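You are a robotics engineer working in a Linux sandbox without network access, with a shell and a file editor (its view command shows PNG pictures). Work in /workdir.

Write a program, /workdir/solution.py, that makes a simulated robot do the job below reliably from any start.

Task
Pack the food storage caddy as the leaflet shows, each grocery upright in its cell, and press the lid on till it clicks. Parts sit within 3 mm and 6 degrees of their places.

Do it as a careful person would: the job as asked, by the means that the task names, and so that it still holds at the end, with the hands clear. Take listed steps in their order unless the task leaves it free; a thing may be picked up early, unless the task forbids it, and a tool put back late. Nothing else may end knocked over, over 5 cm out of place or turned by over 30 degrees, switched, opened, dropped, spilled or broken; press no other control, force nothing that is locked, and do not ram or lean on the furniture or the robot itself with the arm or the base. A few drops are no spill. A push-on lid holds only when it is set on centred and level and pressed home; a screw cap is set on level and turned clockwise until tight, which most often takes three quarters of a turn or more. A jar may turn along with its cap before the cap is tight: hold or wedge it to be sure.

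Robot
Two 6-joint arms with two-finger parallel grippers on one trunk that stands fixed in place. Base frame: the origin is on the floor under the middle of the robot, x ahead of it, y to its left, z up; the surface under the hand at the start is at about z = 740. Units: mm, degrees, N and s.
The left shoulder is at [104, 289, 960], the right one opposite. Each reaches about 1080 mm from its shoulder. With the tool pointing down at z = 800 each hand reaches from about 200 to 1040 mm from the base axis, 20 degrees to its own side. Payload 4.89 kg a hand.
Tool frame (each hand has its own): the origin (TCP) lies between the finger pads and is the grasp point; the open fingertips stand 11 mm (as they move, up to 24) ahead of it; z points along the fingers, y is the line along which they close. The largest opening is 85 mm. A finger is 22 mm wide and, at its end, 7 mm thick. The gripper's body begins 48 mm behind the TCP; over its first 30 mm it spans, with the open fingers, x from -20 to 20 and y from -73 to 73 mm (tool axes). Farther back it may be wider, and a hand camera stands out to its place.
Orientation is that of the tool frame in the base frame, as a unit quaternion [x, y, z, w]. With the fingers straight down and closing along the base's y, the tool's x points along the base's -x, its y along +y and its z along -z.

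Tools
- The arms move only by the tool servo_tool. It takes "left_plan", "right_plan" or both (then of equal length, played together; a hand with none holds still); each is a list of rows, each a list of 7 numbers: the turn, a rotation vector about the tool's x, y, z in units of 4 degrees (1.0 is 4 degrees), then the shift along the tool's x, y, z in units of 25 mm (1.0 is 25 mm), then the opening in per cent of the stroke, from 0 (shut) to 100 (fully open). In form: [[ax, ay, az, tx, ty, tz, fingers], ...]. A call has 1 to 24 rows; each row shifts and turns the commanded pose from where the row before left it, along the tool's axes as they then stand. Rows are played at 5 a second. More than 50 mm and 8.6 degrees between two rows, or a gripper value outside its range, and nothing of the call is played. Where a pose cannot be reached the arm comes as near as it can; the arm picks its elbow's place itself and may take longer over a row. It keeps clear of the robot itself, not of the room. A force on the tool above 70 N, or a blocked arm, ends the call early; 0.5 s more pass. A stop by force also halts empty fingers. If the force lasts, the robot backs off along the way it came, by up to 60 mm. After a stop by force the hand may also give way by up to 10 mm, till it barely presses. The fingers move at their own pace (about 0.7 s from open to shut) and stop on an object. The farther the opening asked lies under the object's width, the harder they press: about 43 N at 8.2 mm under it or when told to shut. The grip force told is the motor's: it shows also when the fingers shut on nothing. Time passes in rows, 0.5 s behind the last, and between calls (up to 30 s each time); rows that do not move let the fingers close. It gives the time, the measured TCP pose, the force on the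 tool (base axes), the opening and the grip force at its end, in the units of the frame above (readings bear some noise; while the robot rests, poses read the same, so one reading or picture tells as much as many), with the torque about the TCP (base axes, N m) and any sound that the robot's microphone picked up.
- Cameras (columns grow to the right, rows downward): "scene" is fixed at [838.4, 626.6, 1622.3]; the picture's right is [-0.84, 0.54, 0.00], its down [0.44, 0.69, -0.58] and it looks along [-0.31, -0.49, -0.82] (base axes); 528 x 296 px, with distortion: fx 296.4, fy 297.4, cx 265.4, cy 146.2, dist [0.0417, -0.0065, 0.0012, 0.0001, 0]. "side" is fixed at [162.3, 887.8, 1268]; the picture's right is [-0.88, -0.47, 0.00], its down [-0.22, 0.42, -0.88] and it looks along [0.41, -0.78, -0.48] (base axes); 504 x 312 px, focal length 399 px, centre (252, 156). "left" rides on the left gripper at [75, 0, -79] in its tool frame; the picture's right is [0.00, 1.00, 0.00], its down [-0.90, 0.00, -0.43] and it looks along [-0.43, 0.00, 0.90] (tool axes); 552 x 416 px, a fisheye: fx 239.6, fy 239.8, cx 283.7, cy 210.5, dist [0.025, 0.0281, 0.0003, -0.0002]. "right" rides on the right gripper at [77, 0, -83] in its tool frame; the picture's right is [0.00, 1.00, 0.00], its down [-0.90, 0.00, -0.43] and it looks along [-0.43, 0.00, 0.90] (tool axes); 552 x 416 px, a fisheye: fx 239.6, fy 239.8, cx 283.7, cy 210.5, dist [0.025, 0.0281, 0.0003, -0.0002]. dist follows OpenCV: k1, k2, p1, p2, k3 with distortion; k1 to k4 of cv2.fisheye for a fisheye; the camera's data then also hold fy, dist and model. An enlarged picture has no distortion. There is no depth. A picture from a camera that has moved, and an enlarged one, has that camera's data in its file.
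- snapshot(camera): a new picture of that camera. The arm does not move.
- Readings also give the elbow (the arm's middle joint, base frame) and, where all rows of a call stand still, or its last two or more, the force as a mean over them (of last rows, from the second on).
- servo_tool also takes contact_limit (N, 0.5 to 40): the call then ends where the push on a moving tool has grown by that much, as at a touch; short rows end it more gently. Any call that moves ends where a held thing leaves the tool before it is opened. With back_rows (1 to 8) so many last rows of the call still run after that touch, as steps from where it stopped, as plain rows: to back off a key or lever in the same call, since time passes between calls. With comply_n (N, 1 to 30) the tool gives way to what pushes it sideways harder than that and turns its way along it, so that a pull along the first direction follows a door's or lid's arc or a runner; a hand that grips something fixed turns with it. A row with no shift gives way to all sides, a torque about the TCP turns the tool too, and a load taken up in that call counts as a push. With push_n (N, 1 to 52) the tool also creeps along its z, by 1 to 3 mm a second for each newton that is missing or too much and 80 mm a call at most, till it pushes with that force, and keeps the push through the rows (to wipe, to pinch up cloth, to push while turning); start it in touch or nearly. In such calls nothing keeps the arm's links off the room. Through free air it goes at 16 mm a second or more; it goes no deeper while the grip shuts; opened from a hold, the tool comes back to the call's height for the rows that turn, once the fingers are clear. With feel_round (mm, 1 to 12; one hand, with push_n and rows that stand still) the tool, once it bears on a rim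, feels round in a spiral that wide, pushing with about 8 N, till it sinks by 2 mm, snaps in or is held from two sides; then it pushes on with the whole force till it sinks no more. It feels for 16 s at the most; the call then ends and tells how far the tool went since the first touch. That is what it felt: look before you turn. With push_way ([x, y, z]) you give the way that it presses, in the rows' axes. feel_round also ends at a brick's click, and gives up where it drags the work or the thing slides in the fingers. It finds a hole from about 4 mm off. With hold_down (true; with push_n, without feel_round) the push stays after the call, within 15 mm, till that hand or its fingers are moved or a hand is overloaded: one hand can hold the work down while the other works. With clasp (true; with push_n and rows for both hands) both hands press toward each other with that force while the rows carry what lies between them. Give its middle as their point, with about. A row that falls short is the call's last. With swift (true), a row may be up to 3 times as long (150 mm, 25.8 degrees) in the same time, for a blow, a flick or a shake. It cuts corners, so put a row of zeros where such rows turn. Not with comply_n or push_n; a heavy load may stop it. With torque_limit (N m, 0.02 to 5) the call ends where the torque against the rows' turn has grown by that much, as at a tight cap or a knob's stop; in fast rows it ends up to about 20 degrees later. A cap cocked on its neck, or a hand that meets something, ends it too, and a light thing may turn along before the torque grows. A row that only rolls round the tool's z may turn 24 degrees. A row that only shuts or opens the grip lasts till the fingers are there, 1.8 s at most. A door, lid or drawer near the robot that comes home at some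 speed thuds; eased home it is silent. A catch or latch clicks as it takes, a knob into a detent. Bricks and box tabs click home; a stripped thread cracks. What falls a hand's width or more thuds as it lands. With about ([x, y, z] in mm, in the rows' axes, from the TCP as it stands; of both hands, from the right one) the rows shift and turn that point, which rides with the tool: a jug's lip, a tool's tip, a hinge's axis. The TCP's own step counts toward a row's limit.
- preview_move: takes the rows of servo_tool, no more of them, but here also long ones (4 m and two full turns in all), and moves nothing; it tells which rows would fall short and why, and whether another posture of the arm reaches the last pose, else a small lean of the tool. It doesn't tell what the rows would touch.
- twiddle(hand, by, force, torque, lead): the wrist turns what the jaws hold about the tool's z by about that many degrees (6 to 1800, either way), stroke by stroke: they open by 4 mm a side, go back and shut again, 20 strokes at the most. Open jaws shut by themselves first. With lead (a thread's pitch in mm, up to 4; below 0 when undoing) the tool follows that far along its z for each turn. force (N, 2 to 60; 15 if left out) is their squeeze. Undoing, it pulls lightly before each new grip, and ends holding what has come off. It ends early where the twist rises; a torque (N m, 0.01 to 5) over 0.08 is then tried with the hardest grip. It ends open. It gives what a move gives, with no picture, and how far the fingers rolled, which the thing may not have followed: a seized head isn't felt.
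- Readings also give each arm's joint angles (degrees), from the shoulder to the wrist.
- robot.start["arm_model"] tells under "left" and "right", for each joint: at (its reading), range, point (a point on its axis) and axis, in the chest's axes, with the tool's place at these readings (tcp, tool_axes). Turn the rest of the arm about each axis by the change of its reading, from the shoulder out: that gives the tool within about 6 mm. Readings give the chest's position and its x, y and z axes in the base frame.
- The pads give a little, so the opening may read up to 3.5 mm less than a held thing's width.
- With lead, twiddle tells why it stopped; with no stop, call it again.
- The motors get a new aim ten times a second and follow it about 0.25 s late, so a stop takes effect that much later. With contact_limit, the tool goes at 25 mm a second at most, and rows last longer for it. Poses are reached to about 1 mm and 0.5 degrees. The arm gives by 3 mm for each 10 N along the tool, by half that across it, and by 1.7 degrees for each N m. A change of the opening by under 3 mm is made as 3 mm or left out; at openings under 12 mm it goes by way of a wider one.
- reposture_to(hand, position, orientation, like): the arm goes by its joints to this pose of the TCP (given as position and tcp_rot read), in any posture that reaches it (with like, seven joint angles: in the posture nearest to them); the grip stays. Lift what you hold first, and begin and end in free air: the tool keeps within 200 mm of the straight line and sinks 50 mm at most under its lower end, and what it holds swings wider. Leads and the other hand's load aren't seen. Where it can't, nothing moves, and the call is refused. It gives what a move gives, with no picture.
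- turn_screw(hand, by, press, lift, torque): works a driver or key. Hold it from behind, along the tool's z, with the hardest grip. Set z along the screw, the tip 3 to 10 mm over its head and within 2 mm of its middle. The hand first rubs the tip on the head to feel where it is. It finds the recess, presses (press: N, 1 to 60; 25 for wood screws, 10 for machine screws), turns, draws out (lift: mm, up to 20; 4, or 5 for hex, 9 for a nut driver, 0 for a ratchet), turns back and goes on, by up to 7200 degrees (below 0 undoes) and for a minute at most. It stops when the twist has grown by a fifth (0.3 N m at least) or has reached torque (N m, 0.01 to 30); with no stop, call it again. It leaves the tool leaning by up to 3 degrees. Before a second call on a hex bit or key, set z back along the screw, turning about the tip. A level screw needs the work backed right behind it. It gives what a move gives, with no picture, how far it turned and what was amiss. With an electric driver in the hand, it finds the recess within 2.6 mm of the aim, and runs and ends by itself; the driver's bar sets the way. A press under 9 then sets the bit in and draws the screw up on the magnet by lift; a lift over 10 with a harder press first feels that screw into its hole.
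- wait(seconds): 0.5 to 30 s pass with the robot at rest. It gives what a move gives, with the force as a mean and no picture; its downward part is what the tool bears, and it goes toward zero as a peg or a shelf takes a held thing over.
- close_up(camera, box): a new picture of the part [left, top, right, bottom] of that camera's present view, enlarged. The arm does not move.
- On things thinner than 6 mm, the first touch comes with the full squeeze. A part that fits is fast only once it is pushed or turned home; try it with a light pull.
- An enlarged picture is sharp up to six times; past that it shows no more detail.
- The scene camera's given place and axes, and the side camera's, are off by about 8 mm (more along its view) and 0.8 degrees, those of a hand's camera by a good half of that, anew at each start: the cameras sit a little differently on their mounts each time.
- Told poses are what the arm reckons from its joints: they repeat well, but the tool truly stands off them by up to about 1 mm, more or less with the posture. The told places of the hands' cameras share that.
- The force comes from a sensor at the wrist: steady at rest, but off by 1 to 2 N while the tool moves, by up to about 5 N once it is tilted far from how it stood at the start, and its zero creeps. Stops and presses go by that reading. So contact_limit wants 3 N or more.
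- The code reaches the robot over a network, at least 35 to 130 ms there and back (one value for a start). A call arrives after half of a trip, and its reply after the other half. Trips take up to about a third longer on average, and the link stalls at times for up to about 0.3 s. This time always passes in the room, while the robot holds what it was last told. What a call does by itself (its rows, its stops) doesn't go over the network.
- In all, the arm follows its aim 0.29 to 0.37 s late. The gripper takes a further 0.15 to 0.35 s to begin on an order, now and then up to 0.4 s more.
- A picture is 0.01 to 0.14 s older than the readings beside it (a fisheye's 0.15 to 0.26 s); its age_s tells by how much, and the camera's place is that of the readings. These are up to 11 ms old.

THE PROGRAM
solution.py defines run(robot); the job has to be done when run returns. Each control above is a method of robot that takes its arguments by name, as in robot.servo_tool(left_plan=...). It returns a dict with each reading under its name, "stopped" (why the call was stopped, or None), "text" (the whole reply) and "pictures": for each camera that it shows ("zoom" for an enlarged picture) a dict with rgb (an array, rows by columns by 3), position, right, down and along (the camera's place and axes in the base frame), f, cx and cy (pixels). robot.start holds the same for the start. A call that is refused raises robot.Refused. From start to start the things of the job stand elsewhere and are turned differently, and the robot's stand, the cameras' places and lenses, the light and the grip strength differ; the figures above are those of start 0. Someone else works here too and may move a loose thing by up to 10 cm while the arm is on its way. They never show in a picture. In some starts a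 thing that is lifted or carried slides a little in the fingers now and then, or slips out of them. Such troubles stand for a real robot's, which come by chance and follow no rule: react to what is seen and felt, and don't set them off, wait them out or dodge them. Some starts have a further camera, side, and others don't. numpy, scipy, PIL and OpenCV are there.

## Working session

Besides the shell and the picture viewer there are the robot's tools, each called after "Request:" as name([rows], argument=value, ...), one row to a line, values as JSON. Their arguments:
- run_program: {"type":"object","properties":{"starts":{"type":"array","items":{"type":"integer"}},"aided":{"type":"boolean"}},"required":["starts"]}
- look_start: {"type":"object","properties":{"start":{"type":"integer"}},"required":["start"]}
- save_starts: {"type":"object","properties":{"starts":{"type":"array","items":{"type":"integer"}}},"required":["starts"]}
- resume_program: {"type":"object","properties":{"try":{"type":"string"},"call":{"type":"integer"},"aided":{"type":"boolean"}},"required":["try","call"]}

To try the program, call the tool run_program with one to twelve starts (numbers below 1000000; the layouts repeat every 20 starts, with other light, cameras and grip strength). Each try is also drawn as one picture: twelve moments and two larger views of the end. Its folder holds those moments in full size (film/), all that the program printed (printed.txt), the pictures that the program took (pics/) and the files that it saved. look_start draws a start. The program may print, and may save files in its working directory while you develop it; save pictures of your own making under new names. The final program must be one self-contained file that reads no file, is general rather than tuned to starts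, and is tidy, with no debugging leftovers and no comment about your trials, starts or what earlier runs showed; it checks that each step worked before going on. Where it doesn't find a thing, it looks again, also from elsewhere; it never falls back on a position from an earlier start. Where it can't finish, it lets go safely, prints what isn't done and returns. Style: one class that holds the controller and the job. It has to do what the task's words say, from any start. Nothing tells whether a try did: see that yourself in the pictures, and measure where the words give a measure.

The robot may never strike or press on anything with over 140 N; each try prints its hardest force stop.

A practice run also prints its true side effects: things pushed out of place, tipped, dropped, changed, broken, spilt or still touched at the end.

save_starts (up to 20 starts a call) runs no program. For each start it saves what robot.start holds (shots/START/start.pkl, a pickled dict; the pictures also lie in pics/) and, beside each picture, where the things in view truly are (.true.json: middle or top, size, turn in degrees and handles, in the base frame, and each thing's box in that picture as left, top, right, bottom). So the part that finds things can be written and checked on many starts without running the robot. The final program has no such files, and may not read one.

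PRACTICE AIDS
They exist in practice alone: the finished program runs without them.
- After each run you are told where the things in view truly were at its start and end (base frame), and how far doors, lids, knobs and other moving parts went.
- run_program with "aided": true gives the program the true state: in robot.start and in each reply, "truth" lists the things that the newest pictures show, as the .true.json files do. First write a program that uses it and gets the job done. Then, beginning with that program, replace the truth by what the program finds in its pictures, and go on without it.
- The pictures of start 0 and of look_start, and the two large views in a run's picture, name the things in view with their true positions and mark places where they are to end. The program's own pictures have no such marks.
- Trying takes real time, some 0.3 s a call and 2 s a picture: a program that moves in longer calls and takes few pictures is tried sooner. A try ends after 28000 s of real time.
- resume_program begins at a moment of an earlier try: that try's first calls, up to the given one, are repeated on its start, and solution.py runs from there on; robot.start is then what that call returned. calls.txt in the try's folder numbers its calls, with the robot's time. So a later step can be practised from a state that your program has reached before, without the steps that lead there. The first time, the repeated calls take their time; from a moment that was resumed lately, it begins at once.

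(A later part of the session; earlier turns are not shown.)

View /workdir/v/a.png

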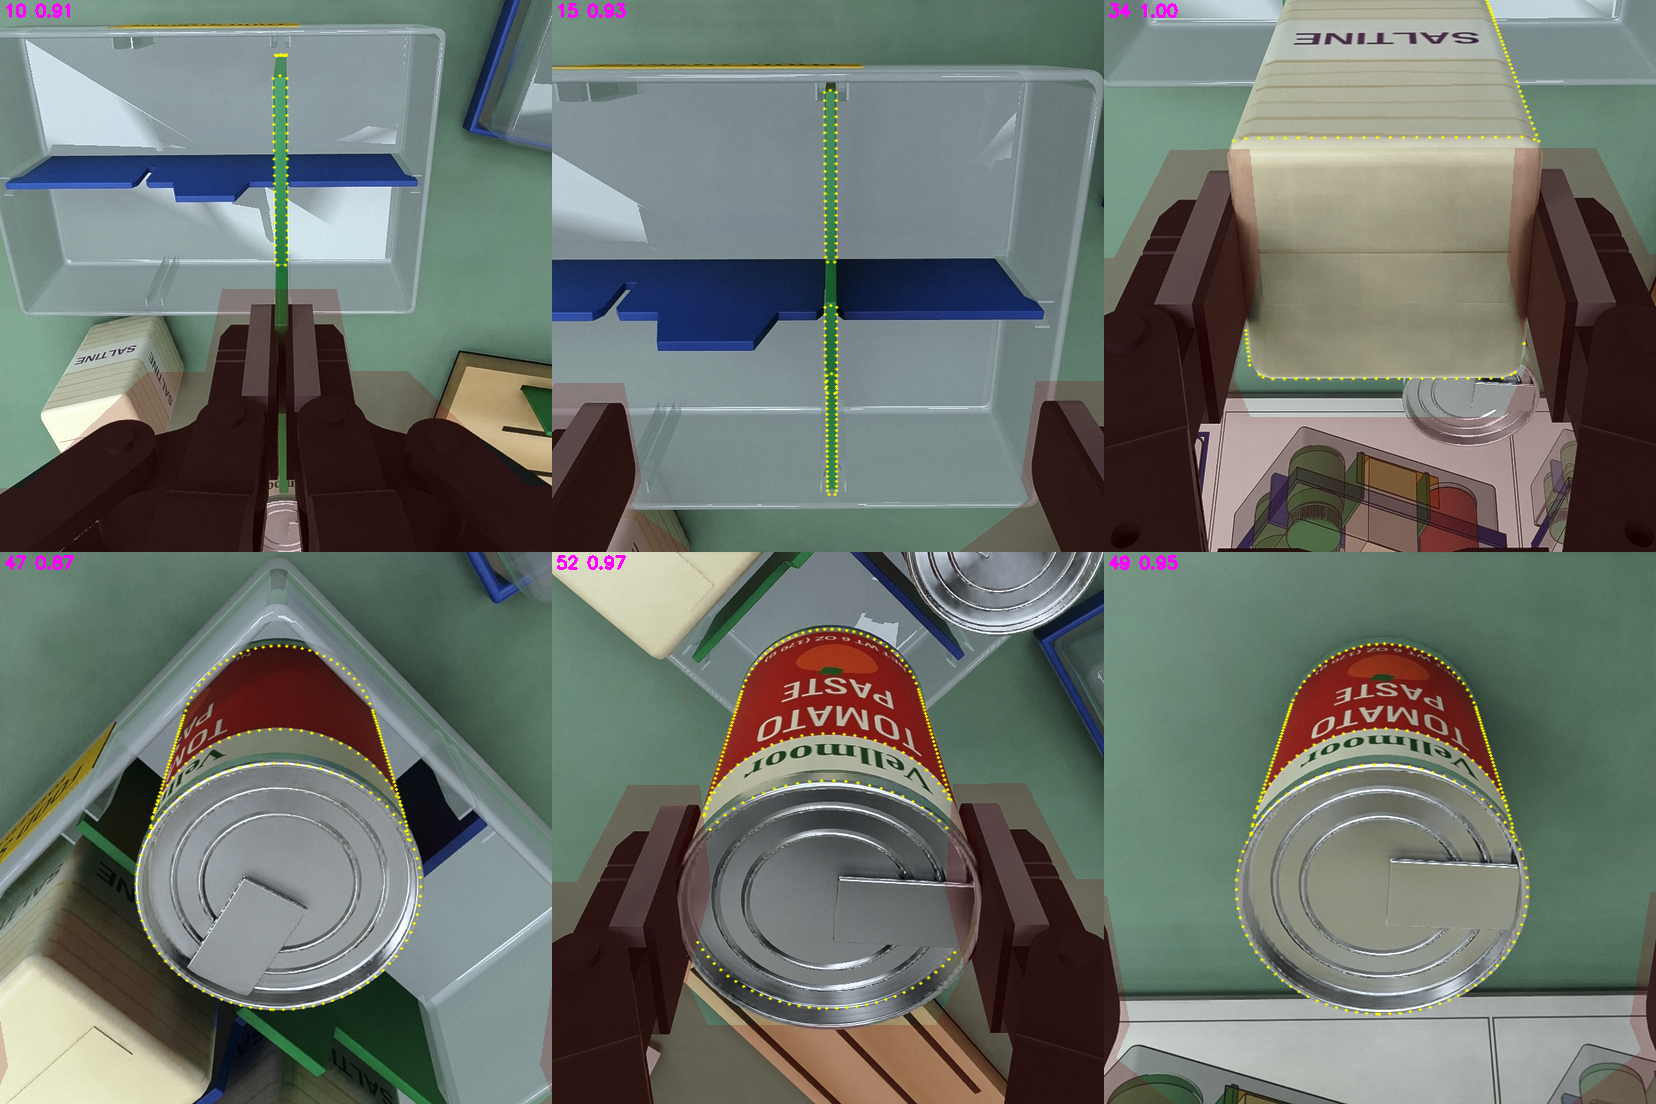

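```bash
cd /workdir && ls && ls dev runs && wc -l dev/main.py dev/tail.py && sed -n 1,420p dev/main.py
```

```text
__pycache__
dev
pics
runs
shots
solution.py
start0
v
dev:
a1.py
a2.py
a3.py
a4.py
a5.py
a6.py
a7.py
ba.py
base.py
main.py
mk.sh
mont.py
refit.py
sh.py
summ.py
t1.py
t2.py
t3.py
t4.py
tail.py
tr.py

runs:
002_start0
003_start0
003_start4
003_start6
004_start0
005_start0
006_start1
006_start10
006_start11
006_start14
006_start15
006_start17
006_start2
006_start3
006_start6
006_start7
007_start1
008_start0
  756 dev/main.py
   48 dev/tail.py
  804 total
"""Packs the food storage caddy as its leaflet shows and presses the lid on.

Units are mm, degrees and N. A pose is a 4 x 4 matrix in the base frame. A thing's own
frame lies in the middle of its foot, with x along its length and z up.
"""
from itertools import combinations, product
from types import SimpleNamespace

import cv2
import numpy as np
from numpy.linalg import inv, norm
from scipy.optimize import least_squares
from scipy.spatial.transform import Rotation


def pose(position=(0, 0, 0), turn=(0, 0, 0)):
    matrix = np.eye(4)
    matrix[:3, :3] = Rotation.from_rotvec(turn, degrees=True).as_matrix()
    matrix[:3, 3] = position
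    return matrix


def downward(position, yaw=0, lean=0):
    """A tool pose with the fingers down; a lean tips them away from the camera's side."""
    return pose(position, (0, 0, yaw)) @ pose(turn=(0, 180 - lean, 0))


def raised(matrix, by):
    return pose((0, 0, by)) @ matrix


def placed(matrix, points):
    return np.asarray(points, float) @ matrix[:3, :3].T + matrix[:3, 3]


def turn_of(matrix):
    return Rotation.from_matrix(matrix[:3, :3]).as_rotvec(degrees=True)


def yaw_of(matrix):
    return np.degrees(np.arctan2(-matrix[0, 1], matrix[1, 1]))


def wrapped(angle, period=360):
    return (angle + period / 2) % period - period / 2


def apart(first, second):
    return norm(first[:2, 3] - second[:2, 3])


def upright(matrix, yaw):
    return pose(matrix[:3, 3], (0, 0, yaw))


def outside(x, y, yaw, half_x, half_y):
    """How far points lie outside a turned rectangle, or a disc if half_y is None."""
    if half_y is None:
        return np.hypot(x, y) - half_x
    turned = (x + 1j * y) * np.exp(-1j * np.radians(yaw))
    return np.maximum(abs(turned.real) - half_x, abs(turned.imag) - half_y)


def fingertip(gap):
    """How far the fingertips stand ahead of the TCP at this opening."""
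    return np.interp(gap, (0, 25, 51, 70, STROKE), (23.8, 23.3, 20.7, 16.5, 10.8))


def box(xs, ys, zs):
    return np.array(list(product(xs, ys, zs)), float)


def rounded(half_x, half_y, radius, *heights):
    """Points round a rectangle with rounded corners, at each of the heights."""
    angles = np.radians(np.arange(0, 360, 7.5 if radius > 10 else 22.5) + 3.75)
    way = np.c_[np.cos(angles), np.sin(angles)]
    rim = way * radius + np.sign(way) * (half_x - radius, half_y - radius)
    return np.vstack([np.c_[rim, np.full(len(rim), z)] for z in heights])


def circles(radius, *heights):
    return rounded(radius, radius, radius, *heights)


def top_edges(*spans):
    """The upper faces of a partition: its tab and, on both sides, the spans of its body."""
    sides = [box(np.multiply(span, side), (-1.5, 1.5), [50]) for span in spans for side in (1, -1)]
    return [box((-13, 13), (-1.5, 1.5), [70])] + sides


SIDE = {"left": 1, "right": -1}
TABLE = 740.0
CARRY = 125.0           # height of a carried thing's foot over the table
FLOOR = 4.0             # thickness of the caddy's floor
STROKE = 85.3

# An outline is found where its tint (weights of red, green and blue, each relative to the
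# table's) falls by about its contrast from the inside to the outside.
GREEN = ((-1, 1, 0), 0.2)
BLUE = ((0, -1, 1), 0.2)
RED = ((1, -1, 0), 0.15)
CREAM = ((1, 0, 0), 0.3)
FROSTED = ((0.5, -0.7, 0.5), 0.06)
ANY = (None, 0.25)

# marks: how a thing is told from afar, as (colour, height, half length, half width or None
#   for a disc, weight of that patch, weight against the same colour round it).
# outlines: convex point sets with their tints, by which it is measured from near.
# period: the turn after which it is the same again; 0 for a round thing.
# depth: how far below its top the fingertips take it; gape: their opening on the way there.
KINDS = {
    "caddy": SimpleNamespace(
        period=180, height=60, base=0, body=rounded(102, 68.5, 4, 0, 60), footprint=(102, 68.5),
        marks=[("other", 3, 100, 66, 0.5, 0.5), ("other", 58, 100, 66, 0.5, 0.5),
               ("grey", 3, 100, 66, 0.3, 0), ("blue", 68, 30, 30, -2, 0)],
        outlines=[(rounded(102, 68.5, 4, 58.6), FROSTED), (rounded(102, 68.5, 4, 1, 58.6), FROSTED)]),
    "long partition": SimpleNamespace(
        period=180, height=70, base=5, body=box((-97.5, 97.5), (-1.5, 1.5), (0, 50)), footprint=(97.5, 1.5),
        width=3, depth=15, gape=20, free=14,
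        marks=[("blue", 45, 95, 2, 1, 1), ("wood", 17, 95, 20, 0.5, 0)],
        outlines=[(face, BLUE) for face in top_edges((18, 29), (38, 97.5))], underside=[]),
    "short partition": SimpleNamespace(
        period=180, height=70, base=5, body=box((-64, 64), (-1.5, 1.5), (0, 50)), footprint=(64, 1.5),
        width=3, depth=15, gape=20, free=14,
        marks=[("green", 45, 62, 2, 1, 1), ("wood", 17, 95, 20, 1, 0)],
        outlines=[(face, GREEN) for face in top_edges((18, 64))],
        underside=[(box([end], (-1.5, 1.5), (0, 2)), GREEN) for end in (-64, 64)] * 3),
    "saltine stack": SimpleNamespace(
        period=90, height=86, base=0, body=rounded(24.5, 24.5, 3, 0, 86), footprint=(24.3, 24.3),
        width=48.5, depth=24, gape=70, free=58,
        marks=[("cream", 86, 22, 22, 0.6, 0), ("cream", 40, 22, 22, 0.4, 0),
               ("other", 86, 22, 22, 0, 0.7), ("red", 35, 26, None, -2, 0)],
        outlines=[(np.r_[rounded(24.3, 24.3, 3, 83), rounded(22, 22, 2, 86)], CREAM)],
        underside=[(rounded(24.3, 24.3, 3, 3, 83), ANY)]),
    "can": SimpleNamespace(
        period=0, height=86, base=0, body=circles(26, 0, 86), footprint=(26.2, None),
        width=52, depth=24, gape=72, free=62,
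        marks=[("grey", 86, 23, None, 0.7, 0.7), ("red", 35, 26, None, 2, 0)],
        outlines=[(circles(26.2, 85.3), ANY), (circles(26.2, 68), GREEN), (circles(26.2, 5.2, 68), RED)], underside=[]),
    "jar": SimpleNamespace(
        period=0, height=80, base=0, body=circles(26, 0, 80), footprint=(26, None),
        width=49, depth=18, gape=70, free=59,
        marks=[("green", 80, 22, None, 1, 1)],
        outlines=[(circles(24.4, 79), GREEN)],
        underside=[(circles(26, 49), RED), (circles(26, 9.5, 49), GREEN)]),
    "lid": SimpleNamespace(
        period=180, height=74, base=0, body=rounded(106, 72.5, 4, 0, 52), footprint=(106, 72.5),
        width=13, depth=18, gape=40, free=35,
        marks=[("blue", 68, 31, 5, 0.7, 0.7), ("grey", 45, 95, 62, 0.4, 0)],
        outlines=[(np.r_[rounded(34.5, 6.8, 3, 51.2, 70.5), rounded(32.5, 4.8, 2, 73.5)], BLUE)], underside=[]),
}

# The leaflet, in the caddy's frame (its label is on the -y wall): each part's foot, and the
# yaw of the hand that sets it there clear of the partitions' tabs.
LEAFLET = [
    ("long partition", (0, 0, FLOOR), 0),
    ("short partition", (-33.5, 0, FLOOR), 90),
    ("short partition", (33.5, 0, FLOOR), 90),
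    ("saltine stack", (0, -33.5, FLOOR), 90),
    ("saltine stack", (0, 33.5, FLOOR), 90),
    ("can", (-67, -33.5, FLOOR), 45),
    ("can", (-67, 33.5, FLOOR), -45),
    ("jar", (67, -33.5, FLOOR), -45),
    ("jar", (67, 33.5, FLOOR), 45),
    ("lid", (0, 0, 50), 0),
]

# How far a fit may take a thing from its guess: along and about its own x, y and z.
STANDING = np.array([10, 10, 1.5, 0.1, 0.1, 6])
LEANING = np.array([12, 8, 1.5, 4, 0.5, 4])
HELD = np.array([3, 1, 10, 0.5, 2, 1])


class CaddyPacker:
    def __init__(self, robot):
        self.robot = robot
        self.reading = robot.start
        self.aim = {hand: self.tool(hand) for hand in SIDE}
        self.opening = dict.fromkeys(SIDE, STROKE)
        self.hand = None
        self.held = None
        self.things = []
        self.caddy = None
        self.lens, self.bracket, self.mount, self.table_colour = {}, {}, {}, {}
        for hand in SIDE:
            picture = robot.start["pictures"][hand]
            self.lens[hand] = self.view_of(picture, hand)
            told = self.lens[hand].told
            self.bracket[hand] = inv(self.tool(hand)) @ told
            self.mount[hand] = pose(placed(inv(told), picture["position"]))

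    # ---------------------------------------------------------------- moving

    def tool(self, hand):
        turn = Rotation.from_quat(self.reading[hand + "_tcp_rot"]).as_rotvec(degrees=True)
        return pose(self.reading[hand + "_position"], turn)

    def spare_reach(self, hand, tool):
        """How much farther the arm could stretch at this tool pose."""
        model = self.robot.start["arm_model"][hand]
        shoulder = np.add(self.reading["chest position"], model["point"][0])
        wrist = tool[:3, 3] - 242 * tool[:3, 2] - shoulder
        link = np.cross(tool[:3, 2], np.cross((0, 0, 1), wrist))
        return 817 - norm(wrist - 100 * link / norm(link))

    def move(self, goal, opening=None, step=45, rest=0, **options):
        """Takes the working hand straight to a pose; tells why it stopped short, if it did."""
        hand, start = self.hand, self.aim[self.hand]
        if opening is not None:
            self.opening[hand] = opening
        fingers = float(np.clip(100 * self.opening[hand] / STROKE, 0, 100))
        shift, turn = goal[:3, 3] - start[:3, 3], turn_of(inv(start) @ goal)
        count = max(1, int(np.ceil(max(norm(shift) / step, norm(turn) / 8))))
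        rows = []
        for i in range(count):
            axes = (start @ pose(turn=turn * i / count))[:3, :3]
            rows.append([*(turn / count / 4).tolist(), *(shift @ axes / count / 25).tolist(), fingers])
        rows += [[0, 0, 0, 0, 0, 0, fingers]] * rest
        for i in range(0, len(rows), 24):
            self.reading = self.robot.servo_tool(**{hand + "_plan": rows[i:i + 24]}, **options)
            stopped = self.reading["stopped"]
            if not stopped and "out of reach" in self.reading["text"]:
                stopped = "out of reach"
            if stopped:
                break
        error = inv(goal) @ self.tool(hand)
        astray = stopped or norm(error[:3, 3]) > 2.5 or norm(turn_of(error)) > 0.8
        self.aim[hand] = self.tool(hand) if astray else goal
        return stopped

    def go(self, goal, **options):
        """A move through free air, which has to get there."""
        stopped = self.move(goal, **options)
        if stopped:
            raise RuntimeError(f"the {self.hand} hand was stopped: {stopped}")

    def settle(self, goal):
        """Goes to a pose and takes out the servo's remaining error."""
        self.go(goal, rest=1)
        for _ in range(3):
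            error = inv(self.tool(self.hand)) @ goal
            if norm(error[:2, 3]) < 0.35 and norm(turn_of(error)) < 0.2:
                break
            self.go(self.aim[self.hand] @ pose(0.7 * error[:3, 3], 0.7 * turn_of(error)), rest=1)

    def travel(self, goal, **options):
        """Goes to a pose over the tops of all things, and the wrist by way of its middle."""
        level = TABLE + CARRY + (self.held.grip[2, 3] if self.held else 45)
        start = self.aim[self.hand]
        if start[2, 3] < level - 5 and apart(start, goal) > 15:
            start = raised(start, level - start[2, 3])
            self.move(start)
        over = raised(goal, max(0, level - goal[2, 3]))
        if abs(yaw_of(start) - yaw_of(goal)) > 150:
            self.go(downward((start[:3, 3] + over[:3, 3]) / 2, (yaw_of(start) + yaw_of(goal)) / 2))
        if goal[2, 3] < level - 5 and apart(start, goal) > 15:
            self.go(over)
        self.go(goal, **options)

    def park(self):
        self.travel(downward((450, 560 * SIDE[self.hand], 1100)), opening=STROKE)

    def use(self, hand):
        """Makes this the working hand; the other one waits at its own side."""
        if hand != self.hand:
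            if self.hand:
                self.park()
            self.hand = hand

    # ---------------------------------------------------------------- cameras

    def view_of(self, picture, hand):
        told = np.eye(4)
        axes = np.transpose([picture["right"], picture["down"], picture["along"]])
        told[:3, :3] = Rotation.from_matrix(axes).as_matrix()
        told[:3, 3] = self.reading[hand + "_position"]
        return SimpleNamespace(
            hand=hand, told=told, rgb=picture["rgb"], gap=self.reading[hand + "_gripper_width"],
            held=self.held, focal=np.array([picture["f"], picture.get("fy", picture["f"])]),
            centre=np.array([picture["cx"], picture["cy"]]) - 0.5,
            bend=picture["dist"][:4] if picture.get("model") == "fisheye" else None)

    def eye(self, view):
        return view.told @ self.mount[view.hand]

    @staticmethod
    def bent(lens, angle):
        return angle * np.polyval([*lens.bend[::-1], 1], angle ** 2)

    def pixels(self, lens, points):
        """Where points, given in a camera's own frame, lie in its picture."""
        if lens.bend is None:
            scale = 1 / np.maximum(points[..., 2], 1e-3)
        else:
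            aside = np.hypot(points[..., 0], points[..., 1]) + 1e-9
            scale = self.bent(lens, np.arctan2(aside, points[..., 2])) / aside
        return points[..., :2] * scale[..., None] * lens.focal + lens.centre

    def rays(self, lens, pixels):
        """The directions, in a fisheye camera's own frame, that its pixels look along."""
        flat = (np.asarray(pixels, float) - lens.centre) / lens.focal
        aside = norm(flat, axis=-1, keepdims=True) + 1e-9
        angles = np.linspace(0, 1.6, 2000)
        angle = np.interp(aside, self.bent(lens, angles), angles)
        return np.concatenate([flat / aside * np.sin(angle), np.cos(angle)], -1)

    def project(self, view, points):
        return self.pixels(view, placed(inv(self.eye(view)), points))

    @staticmethod
    def sample(image, pixels):
        return cv2.remap(image, np.array(pixels, np.float32, ndmin=3), None, cv2.INTER_LINEAR)

    def snapshot(self):
        return self.view_of(self.robot.snapshot(camera=self.hand)["pictures"][self.hand], self.hand)

    def close_up(self, points):
        """An enlarged picture that takes in these points."""
        hand, lens = self.hand, self.lens[self.hand]
        seen = placed(inv(self.tool(hand) @ self.bracket[hand] @ self.mount[hand]), points)
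        flat = np.clip(seen[:, :2] / np.maximum(seen[:, 2:], 1), (-1.3, -0.9), (1.3, 0.75))
        middle, half = (flat.max(0) + flat.min(0)) / 2, np.ptp(flat, axis=0).max() / 2 + 0.08
        wanted = np.r_[middle - half, middle + half]

        def miss(edges):
            corners = self.rays(lens, list(product(edges[::2], edges[1::2])))
            corners = corners[:, :2] / corners[:, 2:]
            return np.r_[corners.min(0), corners.max(0)] - wanted

        edges = least_squares(miss, self.pixels(lens, np.c_[wanted.reshape(2, 2), (1, 1)]).ravel()).x
        edges = np.clip(np.round(edges), 0, lens.rgb.shape[1::-1] * 2).astype(int).tolist()
        return self.view_of(self.robot.close_up(camera=hand, box=edges)["pictures"]["zoom"], hand)

    def unhidden(self, view, blocks=()):
        """The pixels that are not covered by the gripper or by these convex point sets."""
        mask = np.ones(view.rgb.shape[:2], np.uint8)
        if view.bend is not None:
            mask = cv2.circle(mask * 0, view.centre.astype(int).tolist(), 275, 1, -1)
        half = view.gap / 2
        finger = box((-12.5, 12.5), (half - 1, half + 13), (-22, fingertip(view.gap) + 1.5))
        links = np.r_[box((-18, 18), (half + 1, half + 22), [-15]), box((-20, 20), (12, half + 32), [-42])]
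        parts = [finger, links, finger * (1, -1, 1), links * (1, -1, 1), box((-300, 20), (-150, 150), [-42])]
        tool = view.told @ inv(self.bracket[view.hand])
        for points in [placed(tool, part) for part in parts] + list(blocks):
            hull = cv2.convexHull(np.clip(self.project(view, points), -2e4, 2e4).astype(np.int32))
            cv2.fillConvexPoly(mask, hull, 0)
        if view.bend is not None:
            mask[int(self.project(view, placed(tool, (20, 0, -42)))[1]):] = 0
        return mask.astype(np.float32)

    def aim_camera(self, target, distance, yaw, lean):
        """The tool pose at which the camera has a point in the clear part of its picture."""
        eye = downward((0, 0, 0), yaw, lean) @ self.bracket[self.hand] @ self.mount[self.hand]
        return downward(target - placed(eye, np.multiply((0, -0.17, 0.98), distance)), yaw, lean)

    def look_from(self, tool):
        """A whole picture from this pose, or from the nearest one that the arm reaches."""
        inward = np.array([60, 420 * SIDE[self.hand], 0]) - tool[:3, 3] * (1, 1, 0)
        while self.spare_reach(self.hand, tool) < 15:
            tool = pose(10 * inward / norm(inward)) @ tool
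        self.travel(tool, rest=2)
        return self.snapshot()

    def survey(self, hand):
        """Pictures of this hand's half of the table, from many sides."""
        self.use(hand)
        side = SIDE[hand]
        poses = [self.aim_camera((645, 190 * side, TABLE), distance, yaw, lean)
                 for distance, yaw, lean in [(420, 0, 0), (330, -70, 0), (290, -35, -15), (330, 0, -25),
                                             (290, 35, -15), (330, 70, 0), (330, 0, 20)]]
        poses += [downward((x, y * side, 1060), yaw * side, -5)
                  for x, y, yaw in [(470, 0, 0), (760, 40, 60), (810, 200, 0), (790, 340, -70), (480, 350, -30)]]
        return [self.look_from(tool) for tool in poses]

    def calibrate(self, views):
        """Finds how a hand's camera truly sits: rays to the same speck have to meet."""
        hand = views[0].hand
        sift = cv2.SIFT_create(2000, contrastThreshold=0.015, enable_precise_upscale=True)
        specks = []
        for view in views:
            points, codes = sift.detectAndCompute(cv2.cvtColor(view.rgb, cv2.COLOR_RGB2GRAY), None)
            small = np.array([point.size < 12 for point in points])
            specks.append((self.rays(view, [point.pt for point in points])[small],
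                           np.sqrt(codes / codes.sum(1, keepdims=True))[small]))
        pairs = [((specks[i][0][best.queryIdx], specks[j][0][best.trainIdx]), (i, j))
                 for i, j in combinations(range(len(views)), 2)
                 for best, second in cv2.BFMatcher().knnMatch(specks[i][1], specks[j][1], k=2)
                 if best.distance < 0.75 * second.distance]
        rays, which = map(np.array, zip(*pairs))
        told = np.array([view.told for view in views])

        def meeting(change):
            eyes = (told @ self.mount[hand] @ pose(change[:3], change[3:]))[which]
            first, second = np.einsum("nkij,nkj->kni", eyes[..., :3, :3], rays)
            base = eyes[:, 1, :3, 3] - eyes[:, 0, :3, 3]
            normal, across = np.cross(first, second), np.cross(base, second)
            miss = 400 * (base * normal).sum(1) / np.hypot(norm(np.cross(base, first), axis=1), norm(across, axis=1))
            distance = (across * normal).sum(1) / ((normal ** 2).sum(1) + 1e-12)
            return miss, distance, eyes[:, 0, 2, 3] + first[:, 2] * distance

        change = np.zeros(6)
        miss, distance, height = meeting(change)
        sound = (abs(miss) < 20) & (abs(distance - 425) < 275) & (abs(height - TABLE - 110) < 150)
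        rays, which = rays[sound], which[sound]
        for scale in (4, 1, 0.4):
            change = least_squares(lambda trial: meeting(trial)[0], change, loss="cauchy", f_scale=scale).x
        if (abs(meeting(change)[0]) < 1.5).sum() < 100:
            raise RuntimeError(f"the {hand} camera could not be calibrated")
        self.mount[hand] = self.mount[hand] @ pose(change[:3], change[3:])

    # ---------------------------------------------------------------- finding things from afar

    def colours(self, view):
        """Sorts the pixels of a whole picture by their colour against the table's."""
        if not hasattr(view, "colours"):
            tool = view.told @ inv(self.bracket[view.hand])
            load = [placed(tool @ inv(view.held.grip), view.held.kind.body)] if view.held else []
            view.clear = self.unhidden(view, load)
            logs = np.log(cv2.GaussianBlur(view.rgb.astype(np.float32), (0, 0), 0.6) + 6)
            spots = self.project(view, box(range(300, 900, 10), range(-450, 400, 10), [TABLE]))
```

```bash
cd /workdir && sed -n 420,1000p dev/main.py
```

```text
            spots = self.project(view, box(range(300, 900, 10), range(-450, 400, 10), [TABLE]))
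            table = self.sample(logs, spots)[0][self.sample(view.clear, spots)[0] > 0.99]
            split = np.array([[1, 0, 0], [-1, -1, 1], [0, 1, 0]])
            usual = np.median(table, 0)
            for _ in range(4):
                off = norm((table - usual) @ split * (1, 1, 0.3), axis=1)
                usual = np.median(table[off <= np.percentile(off, 45)], 0)
            view.table = np.exp(usual) - 6
            red, blue, light = np.moveaxis((logs - usual) @ split, -1, 0)
            view.colours = {
                "green": (red < -0.27) & (blue < -0.15),
                "blue": (blue > 0.35) & (red < 0.3),
                "red": (red > 0.75) & (blue > -0.6),
                "yellow": (red > 0.15) & (red < 0.7) & (blue < 0),
                "wood": (red > 0.22) & (red < 0.7) & (blue < -0.03) & (blue > -0.5),
                "grey": (red > 0.05) & (red < 0.3) & (blue > 0.06) & (blue < 0.3) & (light > -0.6),
                "cream": ((red > 0.11) & (red < 0.32) & (blue > -0.14) & (blue < 0.2) & (light > -0.4)
                          & ((red - blue > 0.09) | (light > 0.2))),
                "other": np.hypot(red, blue) > 0.085}
        return view.colours

    def share(self, views, colour, points):
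        """For each point, the share of the pictures in which it has this colour."""
        found = seen = 0
        for view in views:
            mask = self.colours(view)[colour].astype(np.float32)
            pixels = self.project(view, points)
            weight = self.sample(view.clear, pixels) * 400 ** 2 / ((points - self.eye(view)[:3, 3]) ** 2).sum(-1)
            found, seen = found + weight * self.sample(mask, pixels), seen + weight
        return (found / np.maximum(seen, 0.5)).astype(np.float32)

    def candidates(self, name, views, middle=(630, -20), half=(370, 520)):
        """Poses in an area at which the pictures seem to show such a thing, best first."""
        kind, cell = KINDS[name], 3.0
        xs, ys = np.meshgrid(*[np.arange(m - h, m + h, cell) for m, h in zip(middle, half)], indexing="ij")
        layers = [self.share(views, colour, np.dstack([xs, ys, np.full(xs.shape, TABLE + height)])) ** 2
                  for colour, height, *_ in kind.marks]

        best, best_yaw = np.full(xs.shape, -1.0), np.zeros(xs.shape)
        for yaw in range(0, max(kind.period, 1), 3):
            score = 0
            for layer, (_, _, half_x, half_y, weight, against) in zip(layers, kind.marks):
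                size = int((np.hypot(half_x, half_y or 0) + 24) / cell)
                gap = outside(*np.mgrid[-size:size + 1, -size:size + 1] * cell, yaw, half_x, half_y)
                patch, border = np.clip(0.5 - gap / cell, 0, 1), (gap > 6) & (gap < 16)
                score = score + cv2.filter2D(layer, -1, weight * patch / patch.sum() - against * border / border.sum())
            best_yaw[score > best] = yaw
            best = np.maximum(best, score)
        found = []
        while best.max() > 0.2 and len(found) < 6:
            at = np.unravel_index(best.argmax(), best.shape)
            found.append(pose((xs[at], ys[at], TABLE + kind.base), (0, 0, best_yaw[at])))
            best[outside(xs - xs[at], ys - ys[at], best_yaw[at], *kind.footprint) < 22] = -1
        return found

    # ---------------------------------------------------------------- measuring things from near

    def edge_points(self, view, outlines, at, solids):
        """Visible points along outlines: pixel, outward normal, and how each moves with the pose."""
        nudges = [at @ pose(*np.split(nudge, 2)) for nudge in np.eye(6) * 0.1]
        for corners, tint in outlines:
            flat = self.project(view, placed(at, corners))
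            order = cv2.convexHull(flat.astype(np.float32), returnPoints=False)[:, 0]
            ring = np.r_[order, order[0]]
            along = np.r_[0, np.cumsum(norm(np.diff(corners[ring], axis=0), axis=1))]
            marks = np.arange(0.5, along[-1], 1.0)
            points = np.transpose([np.interp(marks, along, axis) for axis in corners[ring].T])
            normals = np.diff(flat[ring], axis=0)[np.searchsorted(along, marks) - 1, ::-1] * (1, -1)
            normals /= norm(normals, axis=1, keepdims=True) + 1e-9
            spots = placed(at, points)
            pixels = self.project(view, spots)
            slopes = np.stack([self.project(view, placed(nudged, points)) - pixels for nudged in nudges], -1) * 10
            keep = self.sample(view.clear, pixels)[0] > 0.99
            sight = spots[:, None] + (self.eye(view)[:3, 3] - spots[:, None]) * np.arange(0.02, 0.7, 0.02)[:, None]
            for where, kind, margin in solids:
                x, y, z = np.moveaxis(placed(inv(where), sight), -1, 0)
                depth = np.maximum(outside(x, y, 0, *kind.footprint), np.maximum(-z, z - kind.body[:, 2].max()))
                keep &= depth.min(1) > margin
            if keep.any():
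                yield tint, pixels[keep], normals[keep], slopes[keep]

    def fit(self, view, kind, guess, spread, outlines, solids=()):
        """Lays a thing's outlines on the edges in a picture: its pose, and how much of them is there."""
        view.clear = self.unhidden(view)
        scale = view.focal[0] / placed(inv(self.eye(view)) @ guess, (0, 0, kind.height))[2]
        relative = (view.rgb / self.table_colour[view.hand]).astype(np.float32)

        def edge_strength(blur):
            down, right = np.gradient(cv2.GaussianBlur(relative, (0, 0), blur) * (-2.5 * blur), axis=(0, 1))

            def strength(tint, pixels, normals):
                fall = self.sample(right, pixels) * normals[..., :1] + self.sample(down, pixels) * normals[..., 1:]
                return (fall @ tint[0] if tint[0] else norm(fall, axis=-1)) / tint[1]
            return strength

        def edges(at):
            return self.edge_points(view, outlines, at, [(at, kind, -0.6), *solids])

        trials = np.random.default_rng(0).uniform(-1, 1, (5000, 6)) * spread
        trials[:2000] *= np.linspace(0, 1, 2000)[:, None]
        scores, strength = np.zeros(len(trials)), edge_strength(0.9 * scale)
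        for tint, pixels, normals, slopes in edges(guess):
            moved = pixels[::2] + np.einsum("nij,tj->tni", slopes[::2], trials, optimize=True)
            scores += np.clip(strength(tint, moved, normals[::2]), 0, 1).sum(1)
        change = trials[scores.argmax()]

        support, strength = 0.0, edge_strength(max(1.2, 0.25 * scale))
        for window in (2.0, 1.4, 1.0, 0.7, 0.5, 0.5):
            offsets = np.linspace(-2.5, 2.5, 51) * window
            rows, misses, strengths = [], [], []
            for tint, pixels, normals, slopes in edges(guess @ pose(change[:3], change[3:])):
                fall = strength(tint, pixels[:, None] + normals[:, None] * offsets[:, None] * scale, normals[:, None])
                peaks = np.zeros_like(fall)
                peaks[:, 1:-1] = fall[:, 1:-1] * (fall[:, 1:-1] >= np.maximum(fall[:, :-2], fall[:, 2:]))
                best = (np.clip(peaks, 0, 1.5) * np.exp(-0.5 * (offsets / window) ** 2)).argmax(1)
                rows.append(np.einsum("ni,nij->nj", normals, slopes) / scale)
                misses.append(offsets[best])
                strengths.append(np.clip(peaks[np.arange(len(best)), best], 0, 1))
            if sum(map(len, rows)) < 30:
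                return guess, 0.0
            rows, misses, strengths = map(np.concatenate, (rows, misses, strengths))
            weights = strengths ** 2 / (1 + (misses / window) ** 2) ** 2
            prior = (1.5 / spread) ** 2
            change = change + np.linalg.solve(rows.T * weights @ rows + np.diag(prior),
                                              rows.T @ (weights * misses) - prior * change)
            support = np.mean((strengths > 0.4) & (abs(misses) < 0.7))
        return guess @ pose(change[:3], change[3:]), support

    def measure(self, thing, spread, view=None):
        """Takes a thing's pose from a close picture; tells whether it is there."""
        view = view or self.close_up(placed(thing.pose, self.surroundings(thing.kind)))
        solids = [(self.pose_in_hand(view) if other is self.held else other.pose, other.kind, 2)
                  for other in self.things[1:] if other is not thing and other.name != "lid"
                  and not (thing is self.caddy and "partition" in other.name and other is not self.held)]
        guess = upright(thing.pose, yaw_of(thing.pose))
        found, support = self.fit(view, thing.kind, guess, spread, thing.kind.outlines, solids)
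        if support < 0.55:
            return False
        thing.pose = found
        if thing is self.caddy:
            for other in self.things:
                if other.packed:
                    other.pose = found @ other.seat
        return True

    @staticmethod
    def surroundings(kind):
        points = np.vstack([corners for corners, _ in kind.outlines + getattr(kind, "underside", [])])
        return points + np.sign(points) * (6, 6, 0)

    def pose_in_hand(self, view):
        return view.told @ inv(self.bracket[view.hand]) @ inv(self.held.grip)

    def measure_held(self):
        """Sees how the carried thing now sits in the fingers."""
        thing = self.held
        view = self.close_up(placed(self.tool(self.hand) @ inv(thing.grip), self.surroundings(thing.kind)))
        guess = self.pose_in_hand(view)
        found, support = self.fit(view, thing.kind, guess, HELD, thing.kind.outlines + thing.kind.underside)
        if support < 0.5:
            raise RuntimeError(f"the {thing.name} is not in the fingers as it was taken")
        thing.grip = inv(found) @ guess @ thing.grip

    def take_stock(self):
        """Calibrates both cameras and finds the caddy, its label and all that goes into it."""
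        self.use("right")
        self.views = []
        for hand in ("left", "right"):
            views = self.survey(hand)
            self.calibrate(views)
            for view in views:
                self.colours(view)
            self.table_colour[hand] = np.median([view.table for view in views], 0)
            self.views += views
        names = ["caddy"] + [name for name, _, _ in LEAFLET]
        for name in dict.fromkeys(names):
            found = self.candidates(name, self.views)
            for guess in found[:names.count(name)]:
                self.things.append(SimpleNamespace(name=name, kind=KINDS[name], pose=guess, packed=False))
        self.caddy = self.things[0]
        label = box(range(-30, 31, 5), [-68], (26, 30, 34))
        sides = [self.share(self.views, "yellow", placed(self.caddy.pose, label * (1, side, 1))).mean()
                 for side in (1, -1)]
        if sides[1] > sides[0]:
            self.caddy.pose = self.caddy.pose @ pose(turn=(0, 0, 180))

    # ---------------------------------------------------------------- planning

    @staticmethod
    def grip_of(kind, lean):
        """The tool's pose in the frame of a thing that it holds."""
        return downward((0, 0, kind.height - kind.depth), 0, lean) @ pose((0, 0, -fingertip(kind.width)))

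    def strain(self, hand, at, grip):
        """How awkward it is for a hand to hold a thing at this pose and to lift it there."""
        tool = raised(at, TABLE + CARRY - at[2, 3]) @ grip
        spare, yaw = self.spare_reach(hand, tool), yaw_of(tool)
        bearing = np.degrees(np.arctan2(tool[1, 3] - 420 * SIDE[hand], tool[0, 3] - 60))
        if spare < 8 or abs(yaw) > 110 or abs(yaw - bearing) > 150:
            return np.inf
        return (yaw / 100) ** 2 + max(0, 40 - spare) / 16

    def crowding(self, thing, at):
        """How near the open fingers would come to the things round this one."""
        reach = thing.kind.gape / 2 + 12
        x, y, _ = placed(at, box((-11, 0, 11), (-reach, reach), [0])).T
        room = min(outside(x - other.pose[0, 3], y - other.pose[1, 3], yaw_of(other.pose), *other.kind.footprint).min()
                   for other in self.things if other is not thing)
        return max(0, 20 - room) / 5

    def plan(self, thing, target, hands=SIDE):
        """The easiest way for one hand to take a thing to a pose, or to that pose turned about."""
        period = thing.kind.period or 15
        takes = [upright(thing.pose, yaw_of(thing.pose) + turn) for turn in range(0, 360, period)]
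        best = SimpleNamespace(cost=np.inf)
        for hand, lean in product(hands, (0, 8, 15, -8, -15)):
            grip = self.grip_of(thing.kind, lean)
            take_costs = [self.strain(hand, at, grip) + self.crowding(thing, at) for at in takes]
            put_costs = [self.strain(hand, target @ pose(turn=(0, 0, turn)), grip) for turn in (0, 180)]
            cost = min(take_costs) + min(put_costs) + abs(lean) / 5 + 0.3 * (hand != self.hand)
            if cost < best.cost:
                best = SimpleNamespace(cost=cost, hand=hand, grip=grip, take=takes[np.argmin(take_costs)],
                                       turn=pose(turn=(0, 0, 180 * np.argmin(put_costs))))
        return best

    def halfway_place(self, thing, target):
        """A free spot on the table where one hand can leave a thing for the other."""
        spots = box(range(380, 760, 20), range(-200, 201, 20), [TABLE])
        around = circles(60, 20)[::4]
        clutter = self.share(self.views, "other", spots[:, None] + np.r_[around, around * (0.4, 0.4, 1)]).max(1)
        best, best_cost = None, np.inf
        for spot, mess in zip(spots, clutter):
            at = pose(spot)
            cost = 20 * mess + 10 * max(self.crowding(thing, upright(at, yaw)) for yaw in (0, 45, 90, 135))
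            cost += sum(self.strain(hand, at, self.grip_of(thing.kind, 0)) for hand in SIDE) + apart(at, target) / 200
            if cost < best_cost:
                best, best_cost = at, cost
        return best

    # ---------------------------------------------------------------- handling

    def pick(self, thing, plan):
        kind = thing.kind
        spread = LEANING if "partition" in thing.name else STANDING
        self.use(plan.hand)
        thing.pose = plan.take

        def grasp():
            yaw = yaw_of(thing.pose) if kind.period else yaw_of(plan.take)
            return pose((*thing.pose[:2, 3], TABLE + kind.base), (0, 0, yaw)) @ plan.grip

        for height in (CARRY - 30, kind.depth + 12):
            self.travel(raised(grasp(), height) @ pose((-40 * ("partition" in thing.name), 0, 0)), opening=STROKE, rest=2)
            if not self.measure(thing, spread):
                raise RuntimeError(f"the {thing.name} is not where it was")
        self.go(raised(grasp(), kind.depth + 8), opening=kind.gape, rest=3)
        self.settle(raised(grasp(), kind.depth + 8))
        self.go(grasp(), step=5, contact_limit=6)
        self.settle(grasp())
        self.go(self.aim[self.hand], opening=max(0, kind.width - 9), rest=3)
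        if abs(self.reading[self.hand + "_gripper_width"] - kind.width + 1) > 3:
            raise RuntimeError(f"the fingers did not close on the {thing.name}")
        thing.grip, self.held = plan.grip, thing
        self.go(raised(grasp(), 20), step=10)
        self.go(raised(grasp(), CARRY), step=30)

    def lower(self, tool):
        """Lets the held thing down till it touches; tells how far above this pose that is."""
        if not self.move(raised(tool, 3), step=4, contact_limit=5):
            self.move(raised(tool, -5), step=1.2, contact_limit=4)
        return self.tool(self.hand)[2, 3] - tool[2, 3]

    def release(self):
        thing = self.held
        thing.pose = self.tool(self.hand) @ inv(thing.grip)
        self.held = None
        self.go(self.aim[self.hand], opening=thing.kind.free, rest=3)
        self.go(raised(self.aim[self.hand], thing.kind.depth + 25), step=15)

    def put(self, seat):
        """Sets the held thing at a pose given in the caddy's frame."""
        thing = self.held
        entry = 66 if "partition" in thing.name else 97

        def tool(height):
            at = upright(self.caddy.pose, yaw_of(self.caddy.pose)) @ seat
            return raised(at, TABLE + height - at[2, 3]) @ thing.grip

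        for height in (CARRY, entry):
            self.travel(tool(height), rest=2)
            self.measure_held()
            if not self.measure(self.caddy, STANDING):
                raise RuntimeError("the caddy is not where it was")
        self.settle(tool(entry - 2))
        if thing.name == "lid":
            self.go(tool(64), step=5, contact_limit=5)
            self.settle(tool(64))
        short = self.lower(tool(seat[2, 3]))
        self.note("short", short)
        if thing.name == "lid":
            self.go(self.aim[self.hand], rest=20, push_n=45)
            self.note("pressed", self.tool(self.hand)[2, 3] - tool(seat[2, 3])[2, 3], self.reading["text"])
        elif short > (3 if "partition" in thing.name else 12):
            raise RuntimeError(f"the {thing.name} does not go down")
        self.release()
        self.go(self.aim[self.hand] @ pose((-40 * ("partition" in thing.name), 0, 0)), opening=STROKE, rest=4)
        self.measure(self.caddy, STANDING)
        self.measure(thing, LEANING if "partition" in thing.name else STANDING)
        thing.seat, thing.packed = inv(self.caddy.pose) @ thing.pose, True
        error = inv(seat) @ thing.seat
        self.note("RESULT", thing.name, error[:3, 3], turn_of(error))

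    def pack(self, name, seat):
        target = self.caddy.pose @ seat
        loose = [thing for thing in self.things if thing.name == name and not thing.packed]
        plan, thing = min(((self.plan(thing, target), thing) for thing in loose), key=lambda pair: pair[0].cost)
        if plan.cost == np.inf:
            spot = self.halfway_place(thing, target)
            plan = self.plan(thing, spot)
            self.pick(thing, plan)
            tool = spot @ plan.turn @ thing.grip
            self.travel(raised(tool, 15))
            self.lower(tool)
            self.release()
            plan = self.plan(thing, target)
        self.pick(thing, plan)
        self.put(seat @ plan.turn)

    def do_job(self):
        self.take_stock()
        for name, foot, yaw in LEAFLET:
            self.pack(name, pose(foot, (0, 0, yaw)))
        self.park()


def run(robot):
    CaddyPacker(robot).do_job()
```

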